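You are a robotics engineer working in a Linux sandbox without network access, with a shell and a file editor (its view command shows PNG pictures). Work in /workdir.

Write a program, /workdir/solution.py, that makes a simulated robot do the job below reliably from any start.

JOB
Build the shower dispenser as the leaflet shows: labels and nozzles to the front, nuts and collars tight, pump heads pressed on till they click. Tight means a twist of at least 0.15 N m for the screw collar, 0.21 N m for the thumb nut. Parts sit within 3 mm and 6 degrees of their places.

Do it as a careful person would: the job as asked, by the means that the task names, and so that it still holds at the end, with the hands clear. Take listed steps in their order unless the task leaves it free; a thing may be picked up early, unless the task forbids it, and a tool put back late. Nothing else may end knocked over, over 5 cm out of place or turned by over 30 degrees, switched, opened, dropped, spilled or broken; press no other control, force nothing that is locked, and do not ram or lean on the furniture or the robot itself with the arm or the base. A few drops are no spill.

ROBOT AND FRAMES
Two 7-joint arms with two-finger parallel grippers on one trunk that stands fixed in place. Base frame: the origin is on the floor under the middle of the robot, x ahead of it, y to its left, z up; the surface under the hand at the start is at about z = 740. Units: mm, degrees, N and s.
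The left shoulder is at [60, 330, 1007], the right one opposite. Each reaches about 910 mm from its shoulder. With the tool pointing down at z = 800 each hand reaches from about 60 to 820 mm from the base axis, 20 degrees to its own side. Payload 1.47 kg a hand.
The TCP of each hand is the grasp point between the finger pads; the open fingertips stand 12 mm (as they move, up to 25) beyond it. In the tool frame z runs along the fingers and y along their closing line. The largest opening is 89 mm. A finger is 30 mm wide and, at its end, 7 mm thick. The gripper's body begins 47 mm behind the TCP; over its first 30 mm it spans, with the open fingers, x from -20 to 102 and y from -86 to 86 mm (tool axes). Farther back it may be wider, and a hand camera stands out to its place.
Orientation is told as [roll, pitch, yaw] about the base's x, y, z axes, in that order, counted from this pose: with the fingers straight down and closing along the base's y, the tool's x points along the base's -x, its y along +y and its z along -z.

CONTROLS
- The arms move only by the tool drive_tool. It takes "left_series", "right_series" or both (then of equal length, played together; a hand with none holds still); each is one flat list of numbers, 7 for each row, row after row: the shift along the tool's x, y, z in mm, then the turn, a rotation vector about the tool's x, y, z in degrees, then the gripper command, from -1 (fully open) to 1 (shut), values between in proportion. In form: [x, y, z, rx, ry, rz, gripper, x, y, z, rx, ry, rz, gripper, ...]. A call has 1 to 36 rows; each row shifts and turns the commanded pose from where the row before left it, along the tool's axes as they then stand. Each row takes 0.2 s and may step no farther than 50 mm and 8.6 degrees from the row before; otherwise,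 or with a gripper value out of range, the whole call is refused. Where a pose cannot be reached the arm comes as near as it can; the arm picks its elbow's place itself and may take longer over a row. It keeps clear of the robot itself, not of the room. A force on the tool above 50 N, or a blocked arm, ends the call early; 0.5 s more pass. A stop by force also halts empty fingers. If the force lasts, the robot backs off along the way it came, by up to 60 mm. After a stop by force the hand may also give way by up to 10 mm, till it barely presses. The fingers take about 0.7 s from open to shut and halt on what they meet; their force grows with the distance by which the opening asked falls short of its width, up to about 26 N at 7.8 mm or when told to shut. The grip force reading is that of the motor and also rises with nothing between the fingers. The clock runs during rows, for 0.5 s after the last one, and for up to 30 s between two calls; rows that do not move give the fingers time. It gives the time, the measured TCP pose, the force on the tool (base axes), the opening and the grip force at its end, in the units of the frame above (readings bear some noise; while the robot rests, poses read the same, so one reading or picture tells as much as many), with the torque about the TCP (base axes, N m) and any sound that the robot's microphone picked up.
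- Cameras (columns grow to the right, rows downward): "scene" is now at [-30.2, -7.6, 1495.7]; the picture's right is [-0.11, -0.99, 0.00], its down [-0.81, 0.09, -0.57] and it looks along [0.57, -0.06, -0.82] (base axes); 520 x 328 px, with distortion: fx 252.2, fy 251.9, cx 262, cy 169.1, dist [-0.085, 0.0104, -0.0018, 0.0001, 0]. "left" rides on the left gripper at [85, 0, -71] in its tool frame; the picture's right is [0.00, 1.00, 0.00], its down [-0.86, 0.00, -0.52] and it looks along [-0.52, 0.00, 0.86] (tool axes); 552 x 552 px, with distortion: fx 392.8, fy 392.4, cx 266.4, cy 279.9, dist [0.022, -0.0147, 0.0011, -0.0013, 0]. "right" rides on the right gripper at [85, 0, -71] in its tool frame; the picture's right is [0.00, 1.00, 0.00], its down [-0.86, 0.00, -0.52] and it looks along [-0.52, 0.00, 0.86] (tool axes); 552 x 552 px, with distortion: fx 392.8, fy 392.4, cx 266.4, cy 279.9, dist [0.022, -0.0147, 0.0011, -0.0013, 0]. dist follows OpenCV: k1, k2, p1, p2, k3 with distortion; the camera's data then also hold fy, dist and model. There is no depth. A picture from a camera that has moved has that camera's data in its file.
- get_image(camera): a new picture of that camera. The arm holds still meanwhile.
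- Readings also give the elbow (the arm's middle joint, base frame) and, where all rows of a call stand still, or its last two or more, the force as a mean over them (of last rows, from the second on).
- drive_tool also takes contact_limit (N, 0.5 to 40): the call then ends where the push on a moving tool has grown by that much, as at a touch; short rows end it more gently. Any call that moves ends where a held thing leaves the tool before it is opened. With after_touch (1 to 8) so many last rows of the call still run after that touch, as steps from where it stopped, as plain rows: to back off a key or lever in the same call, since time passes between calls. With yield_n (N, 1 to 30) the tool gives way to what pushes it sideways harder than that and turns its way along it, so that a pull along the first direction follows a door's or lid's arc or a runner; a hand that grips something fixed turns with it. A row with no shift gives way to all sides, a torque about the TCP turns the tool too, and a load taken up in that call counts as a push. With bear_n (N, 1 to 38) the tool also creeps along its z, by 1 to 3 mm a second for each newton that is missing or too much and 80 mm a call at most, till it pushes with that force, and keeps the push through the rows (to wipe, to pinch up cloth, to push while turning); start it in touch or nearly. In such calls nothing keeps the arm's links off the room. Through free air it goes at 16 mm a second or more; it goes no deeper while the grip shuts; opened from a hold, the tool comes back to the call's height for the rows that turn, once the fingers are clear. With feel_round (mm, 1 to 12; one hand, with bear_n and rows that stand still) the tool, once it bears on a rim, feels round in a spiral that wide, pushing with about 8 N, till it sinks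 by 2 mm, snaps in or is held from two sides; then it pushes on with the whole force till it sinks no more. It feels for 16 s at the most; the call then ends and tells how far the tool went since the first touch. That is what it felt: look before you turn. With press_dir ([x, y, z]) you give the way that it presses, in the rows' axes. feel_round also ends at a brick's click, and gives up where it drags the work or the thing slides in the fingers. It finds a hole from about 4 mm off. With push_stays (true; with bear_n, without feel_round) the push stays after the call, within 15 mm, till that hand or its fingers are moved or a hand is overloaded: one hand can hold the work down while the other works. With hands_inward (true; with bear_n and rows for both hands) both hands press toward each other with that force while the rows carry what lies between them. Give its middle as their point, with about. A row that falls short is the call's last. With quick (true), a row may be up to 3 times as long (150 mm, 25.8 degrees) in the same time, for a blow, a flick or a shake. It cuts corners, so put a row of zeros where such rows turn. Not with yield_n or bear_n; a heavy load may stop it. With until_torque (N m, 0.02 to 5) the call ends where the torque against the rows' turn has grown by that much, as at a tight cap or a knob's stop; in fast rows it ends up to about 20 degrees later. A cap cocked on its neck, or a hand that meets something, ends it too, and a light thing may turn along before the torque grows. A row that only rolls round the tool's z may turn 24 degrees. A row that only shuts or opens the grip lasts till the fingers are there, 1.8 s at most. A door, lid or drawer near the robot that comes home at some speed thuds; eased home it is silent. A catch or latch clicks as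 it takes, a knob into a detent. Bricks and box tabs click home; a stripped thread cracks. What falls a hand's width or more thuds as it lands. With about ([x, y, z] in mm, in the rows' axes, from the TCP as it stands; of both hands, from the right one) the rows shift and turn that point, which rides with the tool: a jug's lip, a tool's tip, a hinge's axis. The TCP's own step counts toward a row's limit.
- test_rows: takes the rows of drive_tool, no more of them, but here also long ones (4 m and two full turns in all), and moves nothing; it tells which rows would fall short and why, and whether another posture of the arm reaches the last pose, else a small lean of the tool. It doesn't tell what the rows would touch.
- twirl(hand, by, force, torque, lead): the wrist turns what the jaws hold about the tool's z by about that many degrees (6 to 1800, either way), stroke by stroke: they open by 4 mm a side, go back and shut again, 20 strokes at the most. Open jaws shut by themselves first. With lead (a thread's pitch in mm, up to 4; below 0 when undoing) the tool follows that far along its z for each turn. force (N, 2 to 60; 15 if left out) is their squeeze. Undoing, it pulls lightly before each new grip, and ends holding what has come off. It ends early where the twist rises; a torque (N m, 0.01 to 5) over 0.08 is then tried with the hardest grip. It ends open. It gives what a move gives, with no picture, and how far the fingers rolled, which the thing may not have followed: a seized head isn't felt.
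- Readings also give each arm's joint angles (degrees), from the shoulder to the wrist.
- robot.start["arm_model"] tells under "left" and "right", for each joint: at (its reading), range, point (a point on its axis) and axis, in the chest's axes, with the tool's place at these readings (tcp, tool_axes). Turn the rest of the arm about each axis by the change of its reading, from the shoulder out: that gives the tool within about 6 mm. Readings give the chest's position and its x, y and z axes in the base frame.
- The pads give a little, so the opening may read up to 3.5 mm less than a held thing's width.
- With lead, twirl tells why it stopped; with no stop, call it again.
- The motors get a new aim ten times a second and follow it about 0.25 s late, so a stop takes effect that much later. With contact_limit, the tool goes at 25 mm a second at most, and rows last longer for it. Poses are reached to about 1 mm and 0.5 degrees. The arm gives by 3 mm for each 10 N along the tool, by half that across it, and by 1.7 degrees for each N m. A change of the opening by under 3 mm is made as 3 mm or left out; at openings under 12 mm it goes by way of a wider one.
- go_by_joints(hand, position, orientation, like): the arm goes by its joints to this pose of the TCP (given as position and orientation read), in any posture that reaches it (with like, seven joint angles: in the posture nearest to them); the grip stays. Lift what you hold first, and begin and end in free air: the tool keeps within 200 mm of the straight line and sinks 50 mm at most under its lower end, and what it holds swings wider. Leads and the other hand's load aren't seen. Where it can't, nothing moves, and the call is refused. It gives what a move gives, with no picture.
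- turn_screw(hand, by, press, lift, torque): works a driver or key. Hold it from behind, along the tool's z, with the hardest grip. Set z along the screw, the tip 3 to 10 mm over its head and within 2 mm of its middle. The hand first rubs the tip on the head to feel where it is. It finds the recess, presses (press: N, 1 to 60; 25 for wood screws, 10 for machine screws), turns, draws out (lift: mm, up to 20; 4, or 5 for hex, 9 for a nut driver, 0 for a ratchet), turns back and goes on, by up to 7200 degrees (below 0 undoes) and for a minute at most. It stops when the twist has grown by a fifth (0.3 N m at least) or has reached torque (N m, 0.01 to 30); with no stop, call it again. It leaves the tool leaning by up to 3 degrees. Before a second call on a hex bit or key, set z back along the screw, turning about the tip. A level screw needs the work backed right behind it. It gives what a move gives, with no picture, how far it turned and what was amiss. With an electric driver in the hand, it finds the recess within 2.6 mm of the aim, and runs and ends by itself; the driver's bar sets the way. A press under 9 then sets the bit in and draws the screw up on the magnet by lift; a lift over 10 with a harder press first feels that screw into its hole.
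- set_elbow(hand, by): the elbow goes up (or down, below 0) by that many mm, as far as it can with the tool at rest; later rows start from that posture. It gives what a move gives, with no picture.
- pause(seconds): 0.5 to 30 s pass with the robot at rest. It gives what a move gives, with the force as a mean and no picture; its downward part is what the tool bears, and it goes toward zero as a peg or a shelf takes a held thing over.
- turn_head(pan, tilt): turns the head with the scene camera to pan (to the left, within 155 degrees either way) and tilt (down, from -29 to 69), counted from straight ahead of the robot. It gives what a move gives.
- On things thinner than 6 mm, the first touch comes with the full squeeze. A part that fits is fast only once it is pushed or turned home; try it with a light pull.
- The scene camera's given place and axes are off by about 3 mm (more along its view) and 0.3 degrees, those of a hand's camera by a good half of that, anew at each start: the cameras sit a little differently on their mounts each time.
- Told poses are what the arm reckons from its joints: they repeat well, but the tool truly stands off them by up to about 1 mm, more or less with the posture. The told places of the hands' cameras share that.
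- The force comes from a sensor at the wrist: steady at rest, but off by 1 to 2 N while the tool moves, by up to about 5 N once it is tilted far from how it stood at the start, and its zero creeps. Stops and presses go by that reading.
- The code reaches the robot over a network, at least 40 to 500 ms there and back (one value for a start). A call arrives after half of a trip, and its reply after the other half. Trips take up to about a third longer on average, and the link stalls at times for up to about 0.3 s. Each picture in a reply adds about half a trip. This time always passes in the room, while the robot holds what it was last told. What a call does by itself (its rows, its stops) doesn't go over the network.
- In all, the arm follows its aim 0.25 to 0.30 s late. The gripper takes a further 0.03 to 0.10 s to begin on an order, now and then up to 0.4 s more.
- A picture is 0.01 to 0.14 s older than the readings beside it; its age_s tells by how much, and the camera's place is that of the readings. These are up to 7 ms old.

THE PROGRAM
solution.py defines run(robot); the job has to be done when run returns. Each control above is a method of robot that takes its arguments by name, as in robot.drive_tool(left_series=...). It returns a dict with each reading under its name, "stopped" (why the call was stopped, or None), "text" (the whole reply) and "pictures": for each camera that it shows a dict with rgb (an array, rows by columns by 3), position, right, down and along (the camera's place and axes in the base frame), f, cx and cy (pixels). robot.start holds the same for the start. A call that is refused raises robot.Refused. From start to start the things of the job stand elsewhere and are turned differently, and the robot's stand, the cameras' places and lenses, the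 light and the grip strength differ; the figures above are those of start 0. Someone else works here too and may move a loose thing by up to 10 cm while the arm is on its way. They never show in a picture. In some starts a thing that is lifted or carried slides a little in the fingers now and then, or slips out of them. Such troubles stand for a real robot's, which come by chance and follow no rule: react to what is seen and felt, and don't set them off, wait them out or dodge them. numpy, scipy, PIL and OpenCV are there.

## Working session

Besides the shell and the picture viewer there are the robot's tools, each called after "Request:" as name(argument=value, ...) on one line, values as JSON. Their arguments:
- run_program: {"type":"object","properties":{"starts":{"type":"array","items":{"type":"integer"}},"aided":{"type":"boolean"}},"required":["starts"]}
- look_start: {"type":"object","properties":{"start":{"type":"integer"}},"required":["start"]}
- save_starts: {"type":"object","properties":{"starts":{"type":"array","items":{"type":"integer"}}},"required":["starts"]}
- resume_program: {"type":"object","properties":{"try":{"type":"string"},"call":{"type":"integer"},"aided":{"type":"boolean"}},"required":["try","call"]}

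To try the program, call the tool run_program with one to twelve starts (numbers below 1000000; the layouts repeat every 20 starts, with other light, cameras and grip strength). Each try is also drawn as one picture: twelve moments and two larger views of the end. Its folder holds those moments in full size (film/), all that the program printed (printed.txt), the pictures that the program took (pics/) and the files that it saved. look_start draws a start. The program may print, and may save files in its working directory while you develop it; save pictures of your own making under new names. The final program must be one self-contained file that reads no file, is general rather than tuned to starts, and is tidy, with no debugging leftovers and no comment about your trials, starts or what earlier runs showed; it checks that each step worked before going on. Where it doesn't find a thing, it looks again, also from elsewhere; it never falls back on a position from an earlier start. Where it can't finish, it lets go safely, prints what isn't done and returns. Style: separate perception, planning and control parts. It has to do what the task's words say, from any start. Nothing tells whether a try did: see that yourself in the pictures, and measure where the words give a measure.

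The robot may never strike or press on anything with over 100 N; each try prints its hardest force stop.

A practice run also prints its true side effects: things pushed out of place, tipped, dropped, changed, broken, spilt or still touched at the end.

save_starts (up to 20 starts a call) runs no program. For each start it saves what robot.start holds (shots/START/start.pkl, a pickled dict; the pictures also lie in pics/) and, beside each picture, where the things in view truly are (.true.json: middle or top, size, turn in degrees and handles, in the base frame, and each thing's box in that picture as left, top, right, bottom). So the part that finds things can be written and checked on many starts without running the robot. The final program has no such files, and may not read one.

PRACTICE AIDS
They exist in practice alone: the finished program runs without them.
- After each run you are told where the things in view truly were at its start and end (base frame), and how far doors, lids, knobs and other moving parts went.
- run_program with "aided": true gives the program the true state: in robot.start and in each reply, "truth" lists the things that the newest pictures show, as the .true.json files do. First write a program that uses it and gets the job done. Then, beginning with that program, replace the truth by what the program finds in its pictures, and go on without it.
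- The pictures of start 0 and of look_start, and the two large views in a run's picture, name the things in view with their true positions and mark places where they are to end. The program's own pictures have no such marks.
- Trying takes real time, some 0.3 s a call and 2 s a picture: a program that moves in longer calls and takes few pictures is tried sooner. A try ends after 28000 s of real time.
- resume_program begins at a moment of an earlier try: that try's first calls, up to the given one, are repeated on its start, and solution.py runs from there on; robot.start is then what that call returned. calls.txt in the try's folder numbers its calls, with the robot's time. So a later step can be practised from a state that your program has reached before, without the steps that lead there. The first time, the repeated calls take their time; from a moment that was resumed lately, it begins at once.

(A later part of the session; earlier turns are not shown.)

```bash
cd /workdir; wc -l src/*.py; cat src/a_geometry.py src/b_models.py
```

```text
  211 src/a_geometry.py
  290 src/b_models.py
  548 src/c_perception.py
  302 src/d_planning.py
  157 src/e_control.py
  440 src/f_job.py
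 1948 total
"""Builds the shower dispenser of the leaflet with two arms and their hand cameras.

The parts of this file: geometry, the models of the things and of the hand, perception, planning,
control, and the job itself. Lengths are in mm, angles in degrees, poses are 4x4 frames.
"""
import collections
import copy
import functools
import itertools
from dataclasses import dataclass, field, replace

import cv2
import numpy as np
from numpy.linalg import inv, norm
from scipy.spatial import ConvexHull, cKDTree
from scipy.spatial.transform import Rotation

TABLE = 740.0
SIDE = {"left": 1, "right": -1}


class Trouble(Exception):
    """A step did not go as it should."""


# ======================================================================================
# Geometry
# ======================================================================================

def frame(position=(0, 0, 0), turn=(0, 0, 0)):
    """The pose at a position, turned by a rotation vector."""
    pose = np.eye(4)
    pose[:3, :3] = Rotation.from_rotvec(turn, degrees=True).as_matrix()
    pose[:3, 3] = position
    return pose


def tool_frame(position, roll=0.0, pitch=0.0, yaw=0.0):
    """The tool's pose, counted as the robot counts it."""
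    pose = frame(position)
    turned = Rotation.from_euler("xyz", (roll, pitch, yaw), degrees=True).as_matrix()
    pose[:3, :3] = turned @ np.diag([-1.0, 1.0, -1.0])
    return pose


def apply(pose, points):
    return np.asarray(points, float) @ pose[:3, :3].T + pose[:3, 3]


def raised(pose, by):
    return frame((0, 0, by)) @ pose


def turn_of(pose):
    return Rotation.from_matrix(pose[:3, :3]).as_rotvec(degrees=True)


def heading(vector):
    return float(np.degrees(np.arctan2(vector[1], vector[0])))


def wrapped(angle, period=360.0):
    return (angle + period / 2) % period - period / 2


def unit(vectors):
    return vectors / (norm(vectors, axis=-1, keepdims=True) + 1e-12)


def grid(*spans):
    return np.array(list(itertools.product(*spans)), float)


def gap_between(a, b):
    """The distance and the angle between two poses."""
    return norm(a[:3, 3] - b[:3, 3]), norm(turn_of(inv(a) @ b))


def line(start, end, outward, polarity=0, step=2.0):
    """Rows of (point, tangent, outward, polarity) along an edge. Polarity 1: brighter outward."""
    start, end = np.array(start, float), np.array(end, float)
    count = max(2, int(norm(end - start) / step))
    along = (np.arange(count)[:, None] + 0.5) / count
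    rest = np.tile([*unit(end - start), *outward, polarity], (count, 1))
    return np.c_[start + along * (end - start), rest]


def ring(radius, centre, polarity=0, count=20):
    """Edge rows round a level circle."""
    angle = np.arange(count) * 2 * np.pi / count
    out = np.c_[np.cos(angle), np.sin(angle), np.zeros(count)]
    return np.c_[out * radius + centre, np.cross((0, 0, 1), out), out, np.full(count, polarity)]


class Hull:
    """A convex body, given by its corners."""

    def __init__(self, corners):
        self.corners = np.array(corners, float)
        self.planes = np.unique(ConvexHull(self.corners).equations.round(4), axis=0)
        self.low, self.high = self.corners.min(0), self.corners.max(0)

    def distance(self, points):
        """How far the points are outside the body (never too much); below zero inside."""
        return (points @ self.planes[:, :3].T + self.planes[:, 3]).max(1)

    def hides(self, eye, points, margin):
        """Which of the points the body, grown by the margin, hides from the eye."""
        start = self.planes[:, :3] @ eye + self.planes[:, 3] - margin
        slope = (points - eye) @ self.planes[:, :3].T
        crossing = -start / np.where(np.abs(slope) < 1e-9, 1e-9, slope)
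        enters = np.where(slope <= -1e-9, crossing, 0).max(1)
        leaves = np.where(slope > -1e-9, crossing, 1).min(1)
        return np.maximum(enters, 0) < np.minimum(leaves, 1)


class Solid(Hull):
    """A rounded rectangle (or a circle) drawn upward through levels of (inset, z)."""

    def __init__(self, half, radius, levels, tone, at=None, creases=(), step=2.5):
        self.radius, self.tone, self.creases, self.step = radius, tone, creases, step
        self.levels = np.array(levels, float)
        self.at = np.eye(4) if at is None else at
        self.inner = np.array([half[0] - radius, half[1] - radius, 0.0])
        self.core, self.out = self.outline(step)
        core, out = self.outline(max(radius / 3, 3.0), corners_only=True)
        rims = [core + (radius - inset) * out + (0, 0, z) for inset, z in self.levels]
        super().__init__(apply(self.at, np.vstack(rims)))
        self.skin, self.normals = self.surface()

    def outline(self, step, corners_only=False):
        """Points of the inner rectangle and the directions out to the outline, in order."""
        core, out = [], []
        count = int(np.clip(np.pi / 2 * self.radius / step, 3, 10))
        signs = np.array([(1, 1, 0), (-1, 1, 0), (-1, -1, 0), (1, -1, 0), (1, 1, 0)])
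        for k in range(4):
            corner, onward = signs[k] * self.inner, (signs[k + 1] - signs[k]) * self.inner
            angles = (k + np.arange(count + 1) / count) * np.pi / 2
            directions = np.c_[np.cos(angles), np.sin(angles), 0 * angles]
            core += [corner] * count
            out += list(directions[:-1])
            if norm(onward) > 0:
                pieces = 1 if corners_only else int(np.ceil(norm(onward) / step))
                core += [corner + onward * i / pieces for i in range(pieces)]
                out += [directions[-1]] * pieces
        return np.array(core), np.array(out)

    def face_normals(self, out):
        """The normals of the bottom, of each band and of the top, for each outline point."""
        bands = [unit(out * dz + (0, 0, inset)) for inset, dz in np.diff(self.levels, axis=0)]
        return [np.tile((0, 0, -1.0), (len(out), 1)), *bands, np.tile((0, 0, 1.0), (len(out), 1))]

    def surface(self):
        """Points all over the surface, with their normals."""
        step = max(self.step, 3.5)
        core, out = self.outline(step)
        faces, points, normals = self.face_normals(out), [], []
        for low, high, normal in zip(self.levels, self.levels[1:], faces[1:]):
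            for inset, z in np.linspace(low, high, int(np.ceil((high[1] - low[1]) / step)) + 1):
                points.append(core + (self.radius - inset) * out + (0, 0, z))
                normals.append(normal)
        for (inset, z), normal in ((self.levels[0], faces[0]), (self.levels[-1], faces[-1])):
            spans = [np.linspace(-h, h, int(2 * h / step) + 3) for h in self.inner[:2] + self.radius - inset]
            face = grid(*spans, [z])
            beyond = norm(np.maximum(np.abs(face) - self.inner, 0)[:, :2], axis=1)
            points.append(face[beyond <= max(self.radius - inset - 0.5, 0)])
            normals.append(np.tile(normal[0], (len(points[-1]), 1)))
        return apply(self.at, np.vstack(points)), np.vstack(normals) @ self.at[:3, :3].T

    def edges(self, eye):
        """Edge rows of the silhouette, and of the sharp rims, as the eye sees them."""
        eye = apply(inv(self.at), eye)
        faces, rows = self.face_normals(self.out), [np.zeros((0, 10))]
        tangent = np.cross((0, 0, 1), self.out)
        rims = [self.core + (self.radius - inset) * self.out + (0, 0, z) for inset, z in self.levels]
        for k, rim in enumerate(rims):
            below, above = [((eye - rim) * faces[j]).sum(1) > 0 for j in (k, k + 1)]
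            shown = (below | above) if k in self.creases else (below != above)
            rows.append(np.c_[rim, tangent, faces[k] + faces[k + 1], np.zeros(len(rim))][shown])
            if k + 1 == len(rims) or self.levels[k + 1, 1] - self.levels[k, 1] < 3:
                continue
            facing = ((eye - rim) * faces[k + 1]).sum(1)
            for i in np.flatnonzero((facing > 0) != (np.roll(facing, 1) > 0)):
                share = facing[i] / (facing[i] - facing[i - 1])
                out = unit(self.out[i] + share * (self.out[i - 1] - self.out[i]))
                core = self.core[i] + share * (self.core[i - 1] - self.core[i])
                ends = [core + (self.radius - inset) * out + (0, 0, z) for inset, z in self.levels[k:k + 2]]
                rows.append(line(*ends, out, step=self.step))
        return moved_edges(self.at, np.vstack(rows))


def moved_edges(pose, rows):
    turn = pose[:3, :3].T
    return np.c_[apply(pose, rows[:, :3]), rows[:, 3:6] @ turn, rows[:, 6:9] @ turn, rows[:, 9]]


def cylinder(radius, low, high, tone, bevel=(0, 0), **options):
    levels = [(bevel[0], low), (0, low + bevel[0]), (0, high - bevel[1]), (bevel[1], high)]
    levels = [level for i, level in enumerate(levels) if i == 0 or level != levels[i - 1]]
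    options.setdefault("step", 1.5)
    return Solid((radius, radius), radius, levels, tone, **options)


def block(x, y, z, tone, radius=1.0, **options):
    """A box with rounded upright edges, given by its spans."""
    at = options.pop("at", np.eye(4)) @ frame((np.mean(x), np.mean(y), 0))
    return Solid((np.ptp(x) / 2, np.ptp(y) / 2), radius, [(0, z[0]), (0, z[1])], tone, at, **options)


def box(x, y, z):
    return Hull(grid(x, y, z))


# ======================================================================================
# Models of the hand and of the things
# ======================================================================================

CAMERA_MOUNT = np.array([[0, -0.856357, -0.516384, 85], [1, 0, 0, 0], [0, -0.516384, 0.856357, -71], [0, 0, 0, 1]])
WIDEST = 88.9


def tip_reach(opening):
    """How far the fingertips stand beyond the TCP: they swing on links."""
    return np.sqrt(55 ** 2 - (35.465 - (WIDEST - opening) / 2) ** 2) - 30.14


@functools.lru_cache(maxsize=None)
def finger_hulls(opening):
    """The pads and links of both fingers, in the tool's frame."""
    tip, y = tip_reach(opening), opening / 2
    knuckle_y = np.interp(opening, (0, 26, 44, 89), (53, 66, 73, 88))
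    knuckle_z = -np.interp(opening, (0, 26, 44, 89), (37, 43, 48, 67))
    link = [(y + 1, tip - 38), (y + 15, tip - 32), (y + 20, tip - 40), (knuckle_y, knuckle_z),
            (knuckle_y - 8, knuckle_z - 14), (8, -50), (40, -80)]
    hulls = []
    for side in (1, -1):
        hulls += [box((-15, 15), (side * y, side * (y + 7)), (tip - 11, tip)),
                  box((-15, 15), (side * y, side * (y + 15)), (tip - 40, tip - 10.5)),
                  Hull([(x, side * ly, lz) for x in (-11, 11) for ly, lz in link])]
    return hulls


BODY_HULLS = [Hull([(x, y, z) for y in (-54, 54) for x, z in
                    ((-22, -46), (32, -46), (-38, -90), (38, -90), (-42, -160), (42, -160))]),
              box((-58, -30), (-18, 18), (-120, -80)),
              box((70, 113), (-18, 18), (-100, -62)),
              box((30, 113), (-14, 14), (-165, -95)),
              box((-50, 50), (-50, 50), (-300, -160))]


def finger_edges():
    """The outline of the fully open fingers, as the hand's camera sees it."""
    y, tip = WIDEST / 2, 10.9
    rows = np.vstack([line((-14.6, y, -15), (-14.6, y, 7), (-1, 0, 0), 1, 1),
                      line((-10, y, tip), (10, y, tip), (0, 0, 1), 1, 1),
                      line((15, y + 3, tip), (15, y + 6, tip), (0, 0, 1), 1, 0.5),
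                      line((15.42, y + 7.34, 0), (15.42, y + 7.34, 8), (0, 1, 0), 1, 1),
                      line((15.42, y + 8.19, -17), (15.42, y + 8.19, -7), (0, 1, 0), 1, 1)])
    return np.vstack([rows, rows * [1, -1, 1, 1, -1, 1, 1, -1, 1, 1]])


# A thing's frame has its origin under its middle, z up and -x to its front, as it stands in the
# dispenser. The base's frame has its origin on the table under the middle pocket.

@dataclass(eq=False)
class Grasp:
    hold: np.ndarray    # the tool's pose in the thing's frame
    width: float
    cost: float         # how much worse it is than the best way to hold the thing
    firm: bool = True   # whether it will do for fitting the thing, and not just for moving it


@dataclass(eq=False)
class Rest:
    """A way for a thing to rest on something level."""
    heights: tuple          # where level cuts show it best
    turns: float            # the range of headings that look different from afar
    turn: tuple = (0, 0)    # how it is tipped: about its x, then about the level y
    slack: float = 0.0      # let go leaning by this much, it still ends so; zero if it is never put so
    above: float = 0.0      # how far above the surface it lies
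    pose: np.ndarray = None


@dataclass
class Label:
    """Print on a thing's front."""
    printed: np.ndarray     # points on it
    bare: np.ndarray        # points beside it
    axis: tuple             # quarter turns about this axis leave the thing's shape about the same
    contrast: float         # at least this much of the thing's tone is missing on the print


@dataclass(eq=False)
class Kind:
    name: str
    solids: list
    rests: list                                  # the handiest first
    marks: list = field(default_factory=list)    # (edge rows, normal) of the holes in its faces
    grasps: list = field(default_factory=list)
    period: float = 360.0                        # it fits just as well after this turn
    label: Label = None

    def __post_init__(self):
        self.skin = np.vstack([solid.skin for solid in self.solids])
        self.corners = np.vstack([solid.corners for solid in self.solids])
        self.flesh = np.vstack([solid.skin - solid.normals * min(3, (solid.high - solid.low).min() / 2)
                                for solid in self.solids])[::2]
        self.tone = self.solids[0].tone
        self.centre = (self.skin.min(0) + self.skin.max(0)) / 2
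        self.radius = norm(self.skin - self.centre, axis=1).max()
        self.grasps = sorted(filter(self.allows, self.grasps), key=lambda grasp: grasp.cost)
        self.alike = [frame(turn=(0, 0, yaw)) for yaw in np.arange(0, 360, self.period)]
        for rest in self.rests:
            tipped = frame(turn=(0, rest.turn[1], 0)) @ frame(turn=(rest.turn[0], 0, 0)) @ frame(-self.centre)
            rest.pose = raised(tipped, rest.above - apply(tipped, self.corners)[:, 2].min())

    def allows(self, grasp):
        """Whether the hand touches the thing with both of its pads, and with nothing else."""
        points = apply(inv(grasp.hold), self.skin)
        between = points[(np.abs(points[:, 0]) < 14.5) & (points[:, 2] < tip_reach(grasp.width) - 0.5), 1]
        if not len(between) or min(between.max(), -between.min()) < grasp.width / 2 - 1:
            return False
        return all(hull.distance(points).min() > 0 for hull in finger_hulls(round(grasp.width + 1.5)) + BODY_HULLS)


@dataclass(eq=False)
class Thing:
    kind: Kind
    pose: np.ndarray
    front_known: bool = False

    @property
    def centre(self):
        return apply(self.pose, self.kind.centre)

    @property
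    def lean(self):
        return np.degrees(np.arccos(np.clip(self.pose[2, 2], -1, 1)))


UP, DOWN = (0, 0, 1), (0, 0, -1)
ROUND = 15.0
COLOURS = {"orange": 68.0, "green": 0.0, "blue": -68.0}    # each product's y on the base
POSTS = (122.0, -122.0)
BASE_TOP = 22.0


def both_ways(*values):
    return sorted({sign * value for value in values for sign in (1, -1)})


TILTS = both_ways(0, 15, 30, 45, 55)
FALLEN_TILTS = both_ways(70, 90, 110, 125, 135, 147, 180)


def grasps(width, contact, depths, yaws=(0,), tilts=TILTS, shifts=(0, -5, 5, -9, 9), cost=0.0, firm=True):
    """Grasps with the pads on a point: tilted about it, shifted along their width, reaching a depth past it."""
    found = []
    for depth, yaw, tilt, shift in itertools.product(depths, yaws, tilts, shifts):
        hold = tool_frame(contact, 0, tilt, yaw) @ frame((shift, 0, depth - tip_reach(width)))
        total = cost + min(abs(tilt), 55) / 8 + abs(shift) / 3 + (max(depths) - depth) / 1.5
        found.append(Grasp(hold, width, total, firm))
    return found


def base_kind():
    solids = [block((-66.3, 42), (-144, 144), (0, 22), "dark", 5, step=5),
              block((37.5, 41), (-133.5, 133.5), (22, 68), "other", step=5)]
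    edges = []
    for y in POSTS:
        solids += [cylinder(7, 22, 106.5, "other", at=frame((0, y, 0)), step=3),
                   cylinder(3, 106.5, 126, "other", at=frame((0, y, 0)))]
        edges.append(ring(3.9, (-49.5, np.sign(y) * 129, 22.8), -1, 12))
    for y in COLOURS.values():
        edges += [line((-50.5, y - 20, 22), (-50.5, y + 20, 22), (-1, 0, 0), 1, 3),
                  line((-45.5, y - 20, 21.3), (-45.5, y + 20, 21.3), (1, 0, 0), 1, 3)]
        for side in (-1, 1):
            edges += [line((-49.5, y + side * 21.75, 22), (-46.5, y + side * 21.75, 22), (0, side, 0), 1, 1),
                      line((-18, y + side * 23.8, 21.5), (18, y + side * 23.8, 21.5), (0, side, 0), 1, 4)]
    return Kind("base", solids, [Rest((12,), 50)], [(np.vstack(edges), UP)])


def leaflet_kind():
    board = block((0, 3), (-210, 210), (0, 302), "paper", at=frame((0, 0, 1.5), (0, 30, 0)), step=8)
    foot = block((-3, 188), (-210, 210), (0, 2), "other", step=14)
    return Kind("leaflet", [board, foot], [Rest((1,), 70)])


def bottle_kind(colour):
    body = Solid((23, 23), 4, [(1, 0), (0, 1), (0, 96.5), (3.5, 100)], colour, step=3)
    neck = cylinder(12, 100, 122, colour, (0, 0.7), step=2)
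    rests = [Rest((5, 94), 90, slack=8), Rest((23, 40), 360, (0, 90))]
    label = Label(grid([-23], np.linspace(-13, 13, 7), np.linspace(53, 83, 7)),
                  grid([-23], np.linspace(-16, 16, 7), (30, 36, 42, 92, 94)), UP, 0.5)
    holds = grasps(46, (0, 0, 86), (10,), (0, 90, 180, 270), shifts=(0, -7, 7))
    return Kind(colour + " bottle", [body, neck], rests, [(ring(6.6, (0, 0, 122), 1), UP)], holds, label=label)


def bar_kind():
    holes = [ring(13.5, (0, y, 5), 0, 28) for y in COLOURS.values()] + [ring(3.8, (0, y, 5), 0, 12) for y in POSTS]
    holds = (grasps(40, (0, 0, 2.5), (6.5, 1.6), (90,), (0,), (0,))
             + grasps(40, (0, 0, 2.5), (1.6,), (90,), both_ways(10), both_ways(9), 6))
    return Kind("locking bar", [block((-20, 20), (-137, 137), (0, 5), "pale", 5, step=4)],
                [Rest((14,), 180, above=11.8), Rest((3,), 180, slack=1)], [(np.vstack(holes), UP)], holds, 180)


def nut_kind():
    solids = [cylinder(13.8, 4, 14, "brass", (0.3, 0.3)), cylinder(7, 0, 4, "brass", creases=(0,))]
    rests = [Rest((10,), 0, slack=25), Rest((14,), 180, (0, 90), 8), Rest((6,), 0, (0, 180))]
    marks = [(ring(3.3, (0, 0, 14), 1, 12), UP), (ring(3.3, (0, 0, 0), 1, 12), DOWN)]
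    holds = grasps(27.4, (0, 0, 9), (4.5, 3)) + grasps(27.4, (0, 0, 9), (6, 4, 2), tilts=FALLEN_TILTS, firm=False)
    return Kind("thumb nut", solids, rests, marks, holds, ROUND)


def insert_kind():
    solids = [cylinder(11.5, 93.5, 95, "pale"), cylinder(7, 95, 108.5, "pale", (0, 1.2)),
              cylinder(4, 108.5, 128, "pale", (0, 0.7), creases=(2,)), cylinder(6, 62, 93.5, "pale"),
              cylinder(2.5, 0, 62, "pale")]
    holds = grasps(8, (0, 0, 120), (8.5, 6, 4)) + grasps(12, (0, 0, 75), (5,), tilts=both_ways(70, 90, 110), firm=False)
    return Kind("pump insert", solids, [Rest((6, 12), 360, (0, 84.5), 6)], [], holds, ROUND)


def collar_kind():
    rests = [Rest((12,), 0, slack=25), Rest((16,), 180, (0, 90), 12), Rest((12,), 0, (0, 180))]
    marks = [(ring(7.6, (0, 0, 16)), UP), (ring(12.7, (0, 0, 0)), DOWN)]
    holds = grasps(32.5, (0, 0, 9), (5,)) + grasps(32.5, (0, 0, 8), (6, 4), tilts=FALLEN_TILTS, firm=False)
    return Kind("screw collar", [cylinder(16.3, 0, 16, "dark", (0.3, 0.7))], rests, marks, holds, ROUND)


def head_kind():
    nozzle = frame((0, 0, 13.4), (0, -90, 0))
    spout = nozzle @ frame((0, 0, 26), (0, -28, 0))
    solids = [cylinder(11, 0, 18.5, "pale", (0, 2), creases=(1, 2)),
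              cylinder(3.3, 11, 27, "pale", at=nozzle), cylinder(3.1, 0, 7, "pale", at=spout)]
    rests = [Rest((13, 18), 360, slack=33), *(Rest((4, 11), 360, (side, -14), 12) for side in (90, -90)),
             Rest((5, 12), 360, (180, 0))]
    holds = (grasps(22, (0, 0, 9.5), (6, 4), (0, 180))
             + grasps(22, (0, 0, 9.5), (6, 4), (-15, 15, 165, 195), TILTS[1:-1], cost=1.5)
             + grasps(22, (0, 0, 9), (6,), (0, 180), (180,), (0,), firm=False)
             + grasps(6.6, (-27, 0, 12), (4,), (0, 180), TILTS[1:-1], (0, -4, 4), 9, False)
             + grasps(44.6, (-11.3, 0, 10.5), (3,), (90, 270), both_ways(0, 20, 30, 40), both_ways(0, 5, 9), 10, False))
    for side in (1, -1):
        holds += grasps(43.7, (-11.8, side * 5.3, 10.3), (2.2,), (90 - side * 14, 270 - side * 14),
                        both_ways(90, 125, 135, 147), both_ways(0, 6, 10), 4, False)
    return Kind("pump head", solids, rests, [(ring(4.2, (0, 0, 0), 1, 12), DOWN)], holds)


def tag_kind(colour):
    plate = Solid((1.8, 21), 1, [(0.5, 0), (0, 0.5), (0, 39.7), (0.15, 39.9)], colour, creases=(2, 3), step=2)
    across = np.linspace(-15, 15, 21)
    label = Label(grid([-2], across, (25, 27, 29)), grid([-2], across, (11, 13, 15)), (1, 0, 0), 0.15)
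    holds = (grasps(42, (0, 0, 34), (7, 4), (0,), (-40, -32, -25, 35, 45, 55), (0, -5, 5))
             + grasps(42, (-0.9, 0, 38), (0,), (0,), (75, 67, 58), (-15,), 2)
             + grasps(42, (-0.9, 0, 20), (0,), (0,), (90,), (0,), firm=False))
    return Kind(colour + " tag", [plate], [Rest((2,), 90, (0, 90), 1)], [], holds, 180, label)


BASE, LEAFLET, BAR = base_kind(), leaflet_kind(), bar_kind()
NUT, INSERT, COLLAR, HEAD = nut_kind(), insert_kind(), collar_kind(), head_kind()
BOTTLES = {colour: bottle_kind(colour) for colour in COLOURS}
TAGS = {colour: tag_kind(colour) for colour in COLOURS}
STAND = Kind("stand of the inserts", [block((-27, 27), (-79, 79), (0, 104), "wood", 2, step=5)],
             [Rest((5, 98), 180)])
RACK = Kind("rack of the tags", [block((-18, 18), (-87, 87), (0, 19), "wood", 2, step=4)], [Rest((10,), 180)])
BAR_REST = Kind("rest of the bar", [block((-25, 25), (y - 5, y + 5), (0, 11.5), "wood", step=3) for y in (-96.5, 96.5)]
                + [block((-6, 6), (-91, 91), (0, 3), "wood", step=3)], [])
HOLDERS = {INSERT: (STAND, 11.5), **{tag: (RACK, 5.0) for tag in TAGS.values()}}    # with the height in them
HOLDER_PLACES = (-55.0, 0.0, 55.0)
STOCK = {**dict.fromkeys([BASE, LEAFLET, STAND, RACK, *BOTTLES.values()], 1), INSERT: 3,
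         **dict.fromkeys([*TAGS.values(), BAR], 1), NUT: 2, COLLAR: 3, HEAD: 3}             # the large things first


@dataclass(eq=False)
class Step:
    """One part's place in the dispenser."""
    name: str
    kind: Kind
    seat: tuple             # in the base's frame
    entry: float            # this far above its seat, the part first meets what it goes on
    loose: float = 0.0      # this far above its seat, it is let go, screwed or pressed
    on: "Step" = None       # the part that it is centred on, if not the base
    lead: float = 0.0       # the pitch of its thread
    torque: float = 0.0
    clicks: bool = False
    slack: float = 4.0      # it has gone in if it is less than this above where it is let go
    part: Thing = None      # the part, once it is in place


def leaflet_steps():
    """The steps of the leaflet, in their order."""
    bottles = [Step(f"{c} bottle", BOTTLES[c], (0, y, 6), 16) for c, y in COLOURS.items()]
    bar = Step("locking bar", BAR, (0, 0, 106.5), 21.5, 6)
    nuts = [Step(f"{side} thumb nut", NUT, (0, y, 111.5), 14.5, 6.3, lead=1.0, torque=0.3)
            for side, y in zip(SIDE, POSTS)]
    inserts = [Step(f"insert of the {b.name}", INSERT, (0, b.seat[1], 34.5), 93.5, on=b) for b in bottles]
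    collars = [Step(f"collar of the {b.name}", COLLAR, (0, b.seat[1], 117), 45.5, 5.8, b, 3.0, 0.22, slack=2.2)
               for b in bottles]
    heads = [Step(f"head of the {b.name}", HEAD, (0, b.seat[1], 154), 8.5, on=insert, clicks=True)
             for b, insert in zip(bottles, inserts)]
    tags = [Step(f"{c} tag", TAGS[c], (-48, y, 6), 16, 5) for c, y in COLOURS.items()]
    return [*bottles, bar, *nuts, *inserts, *collars, *heads, *tags]
```

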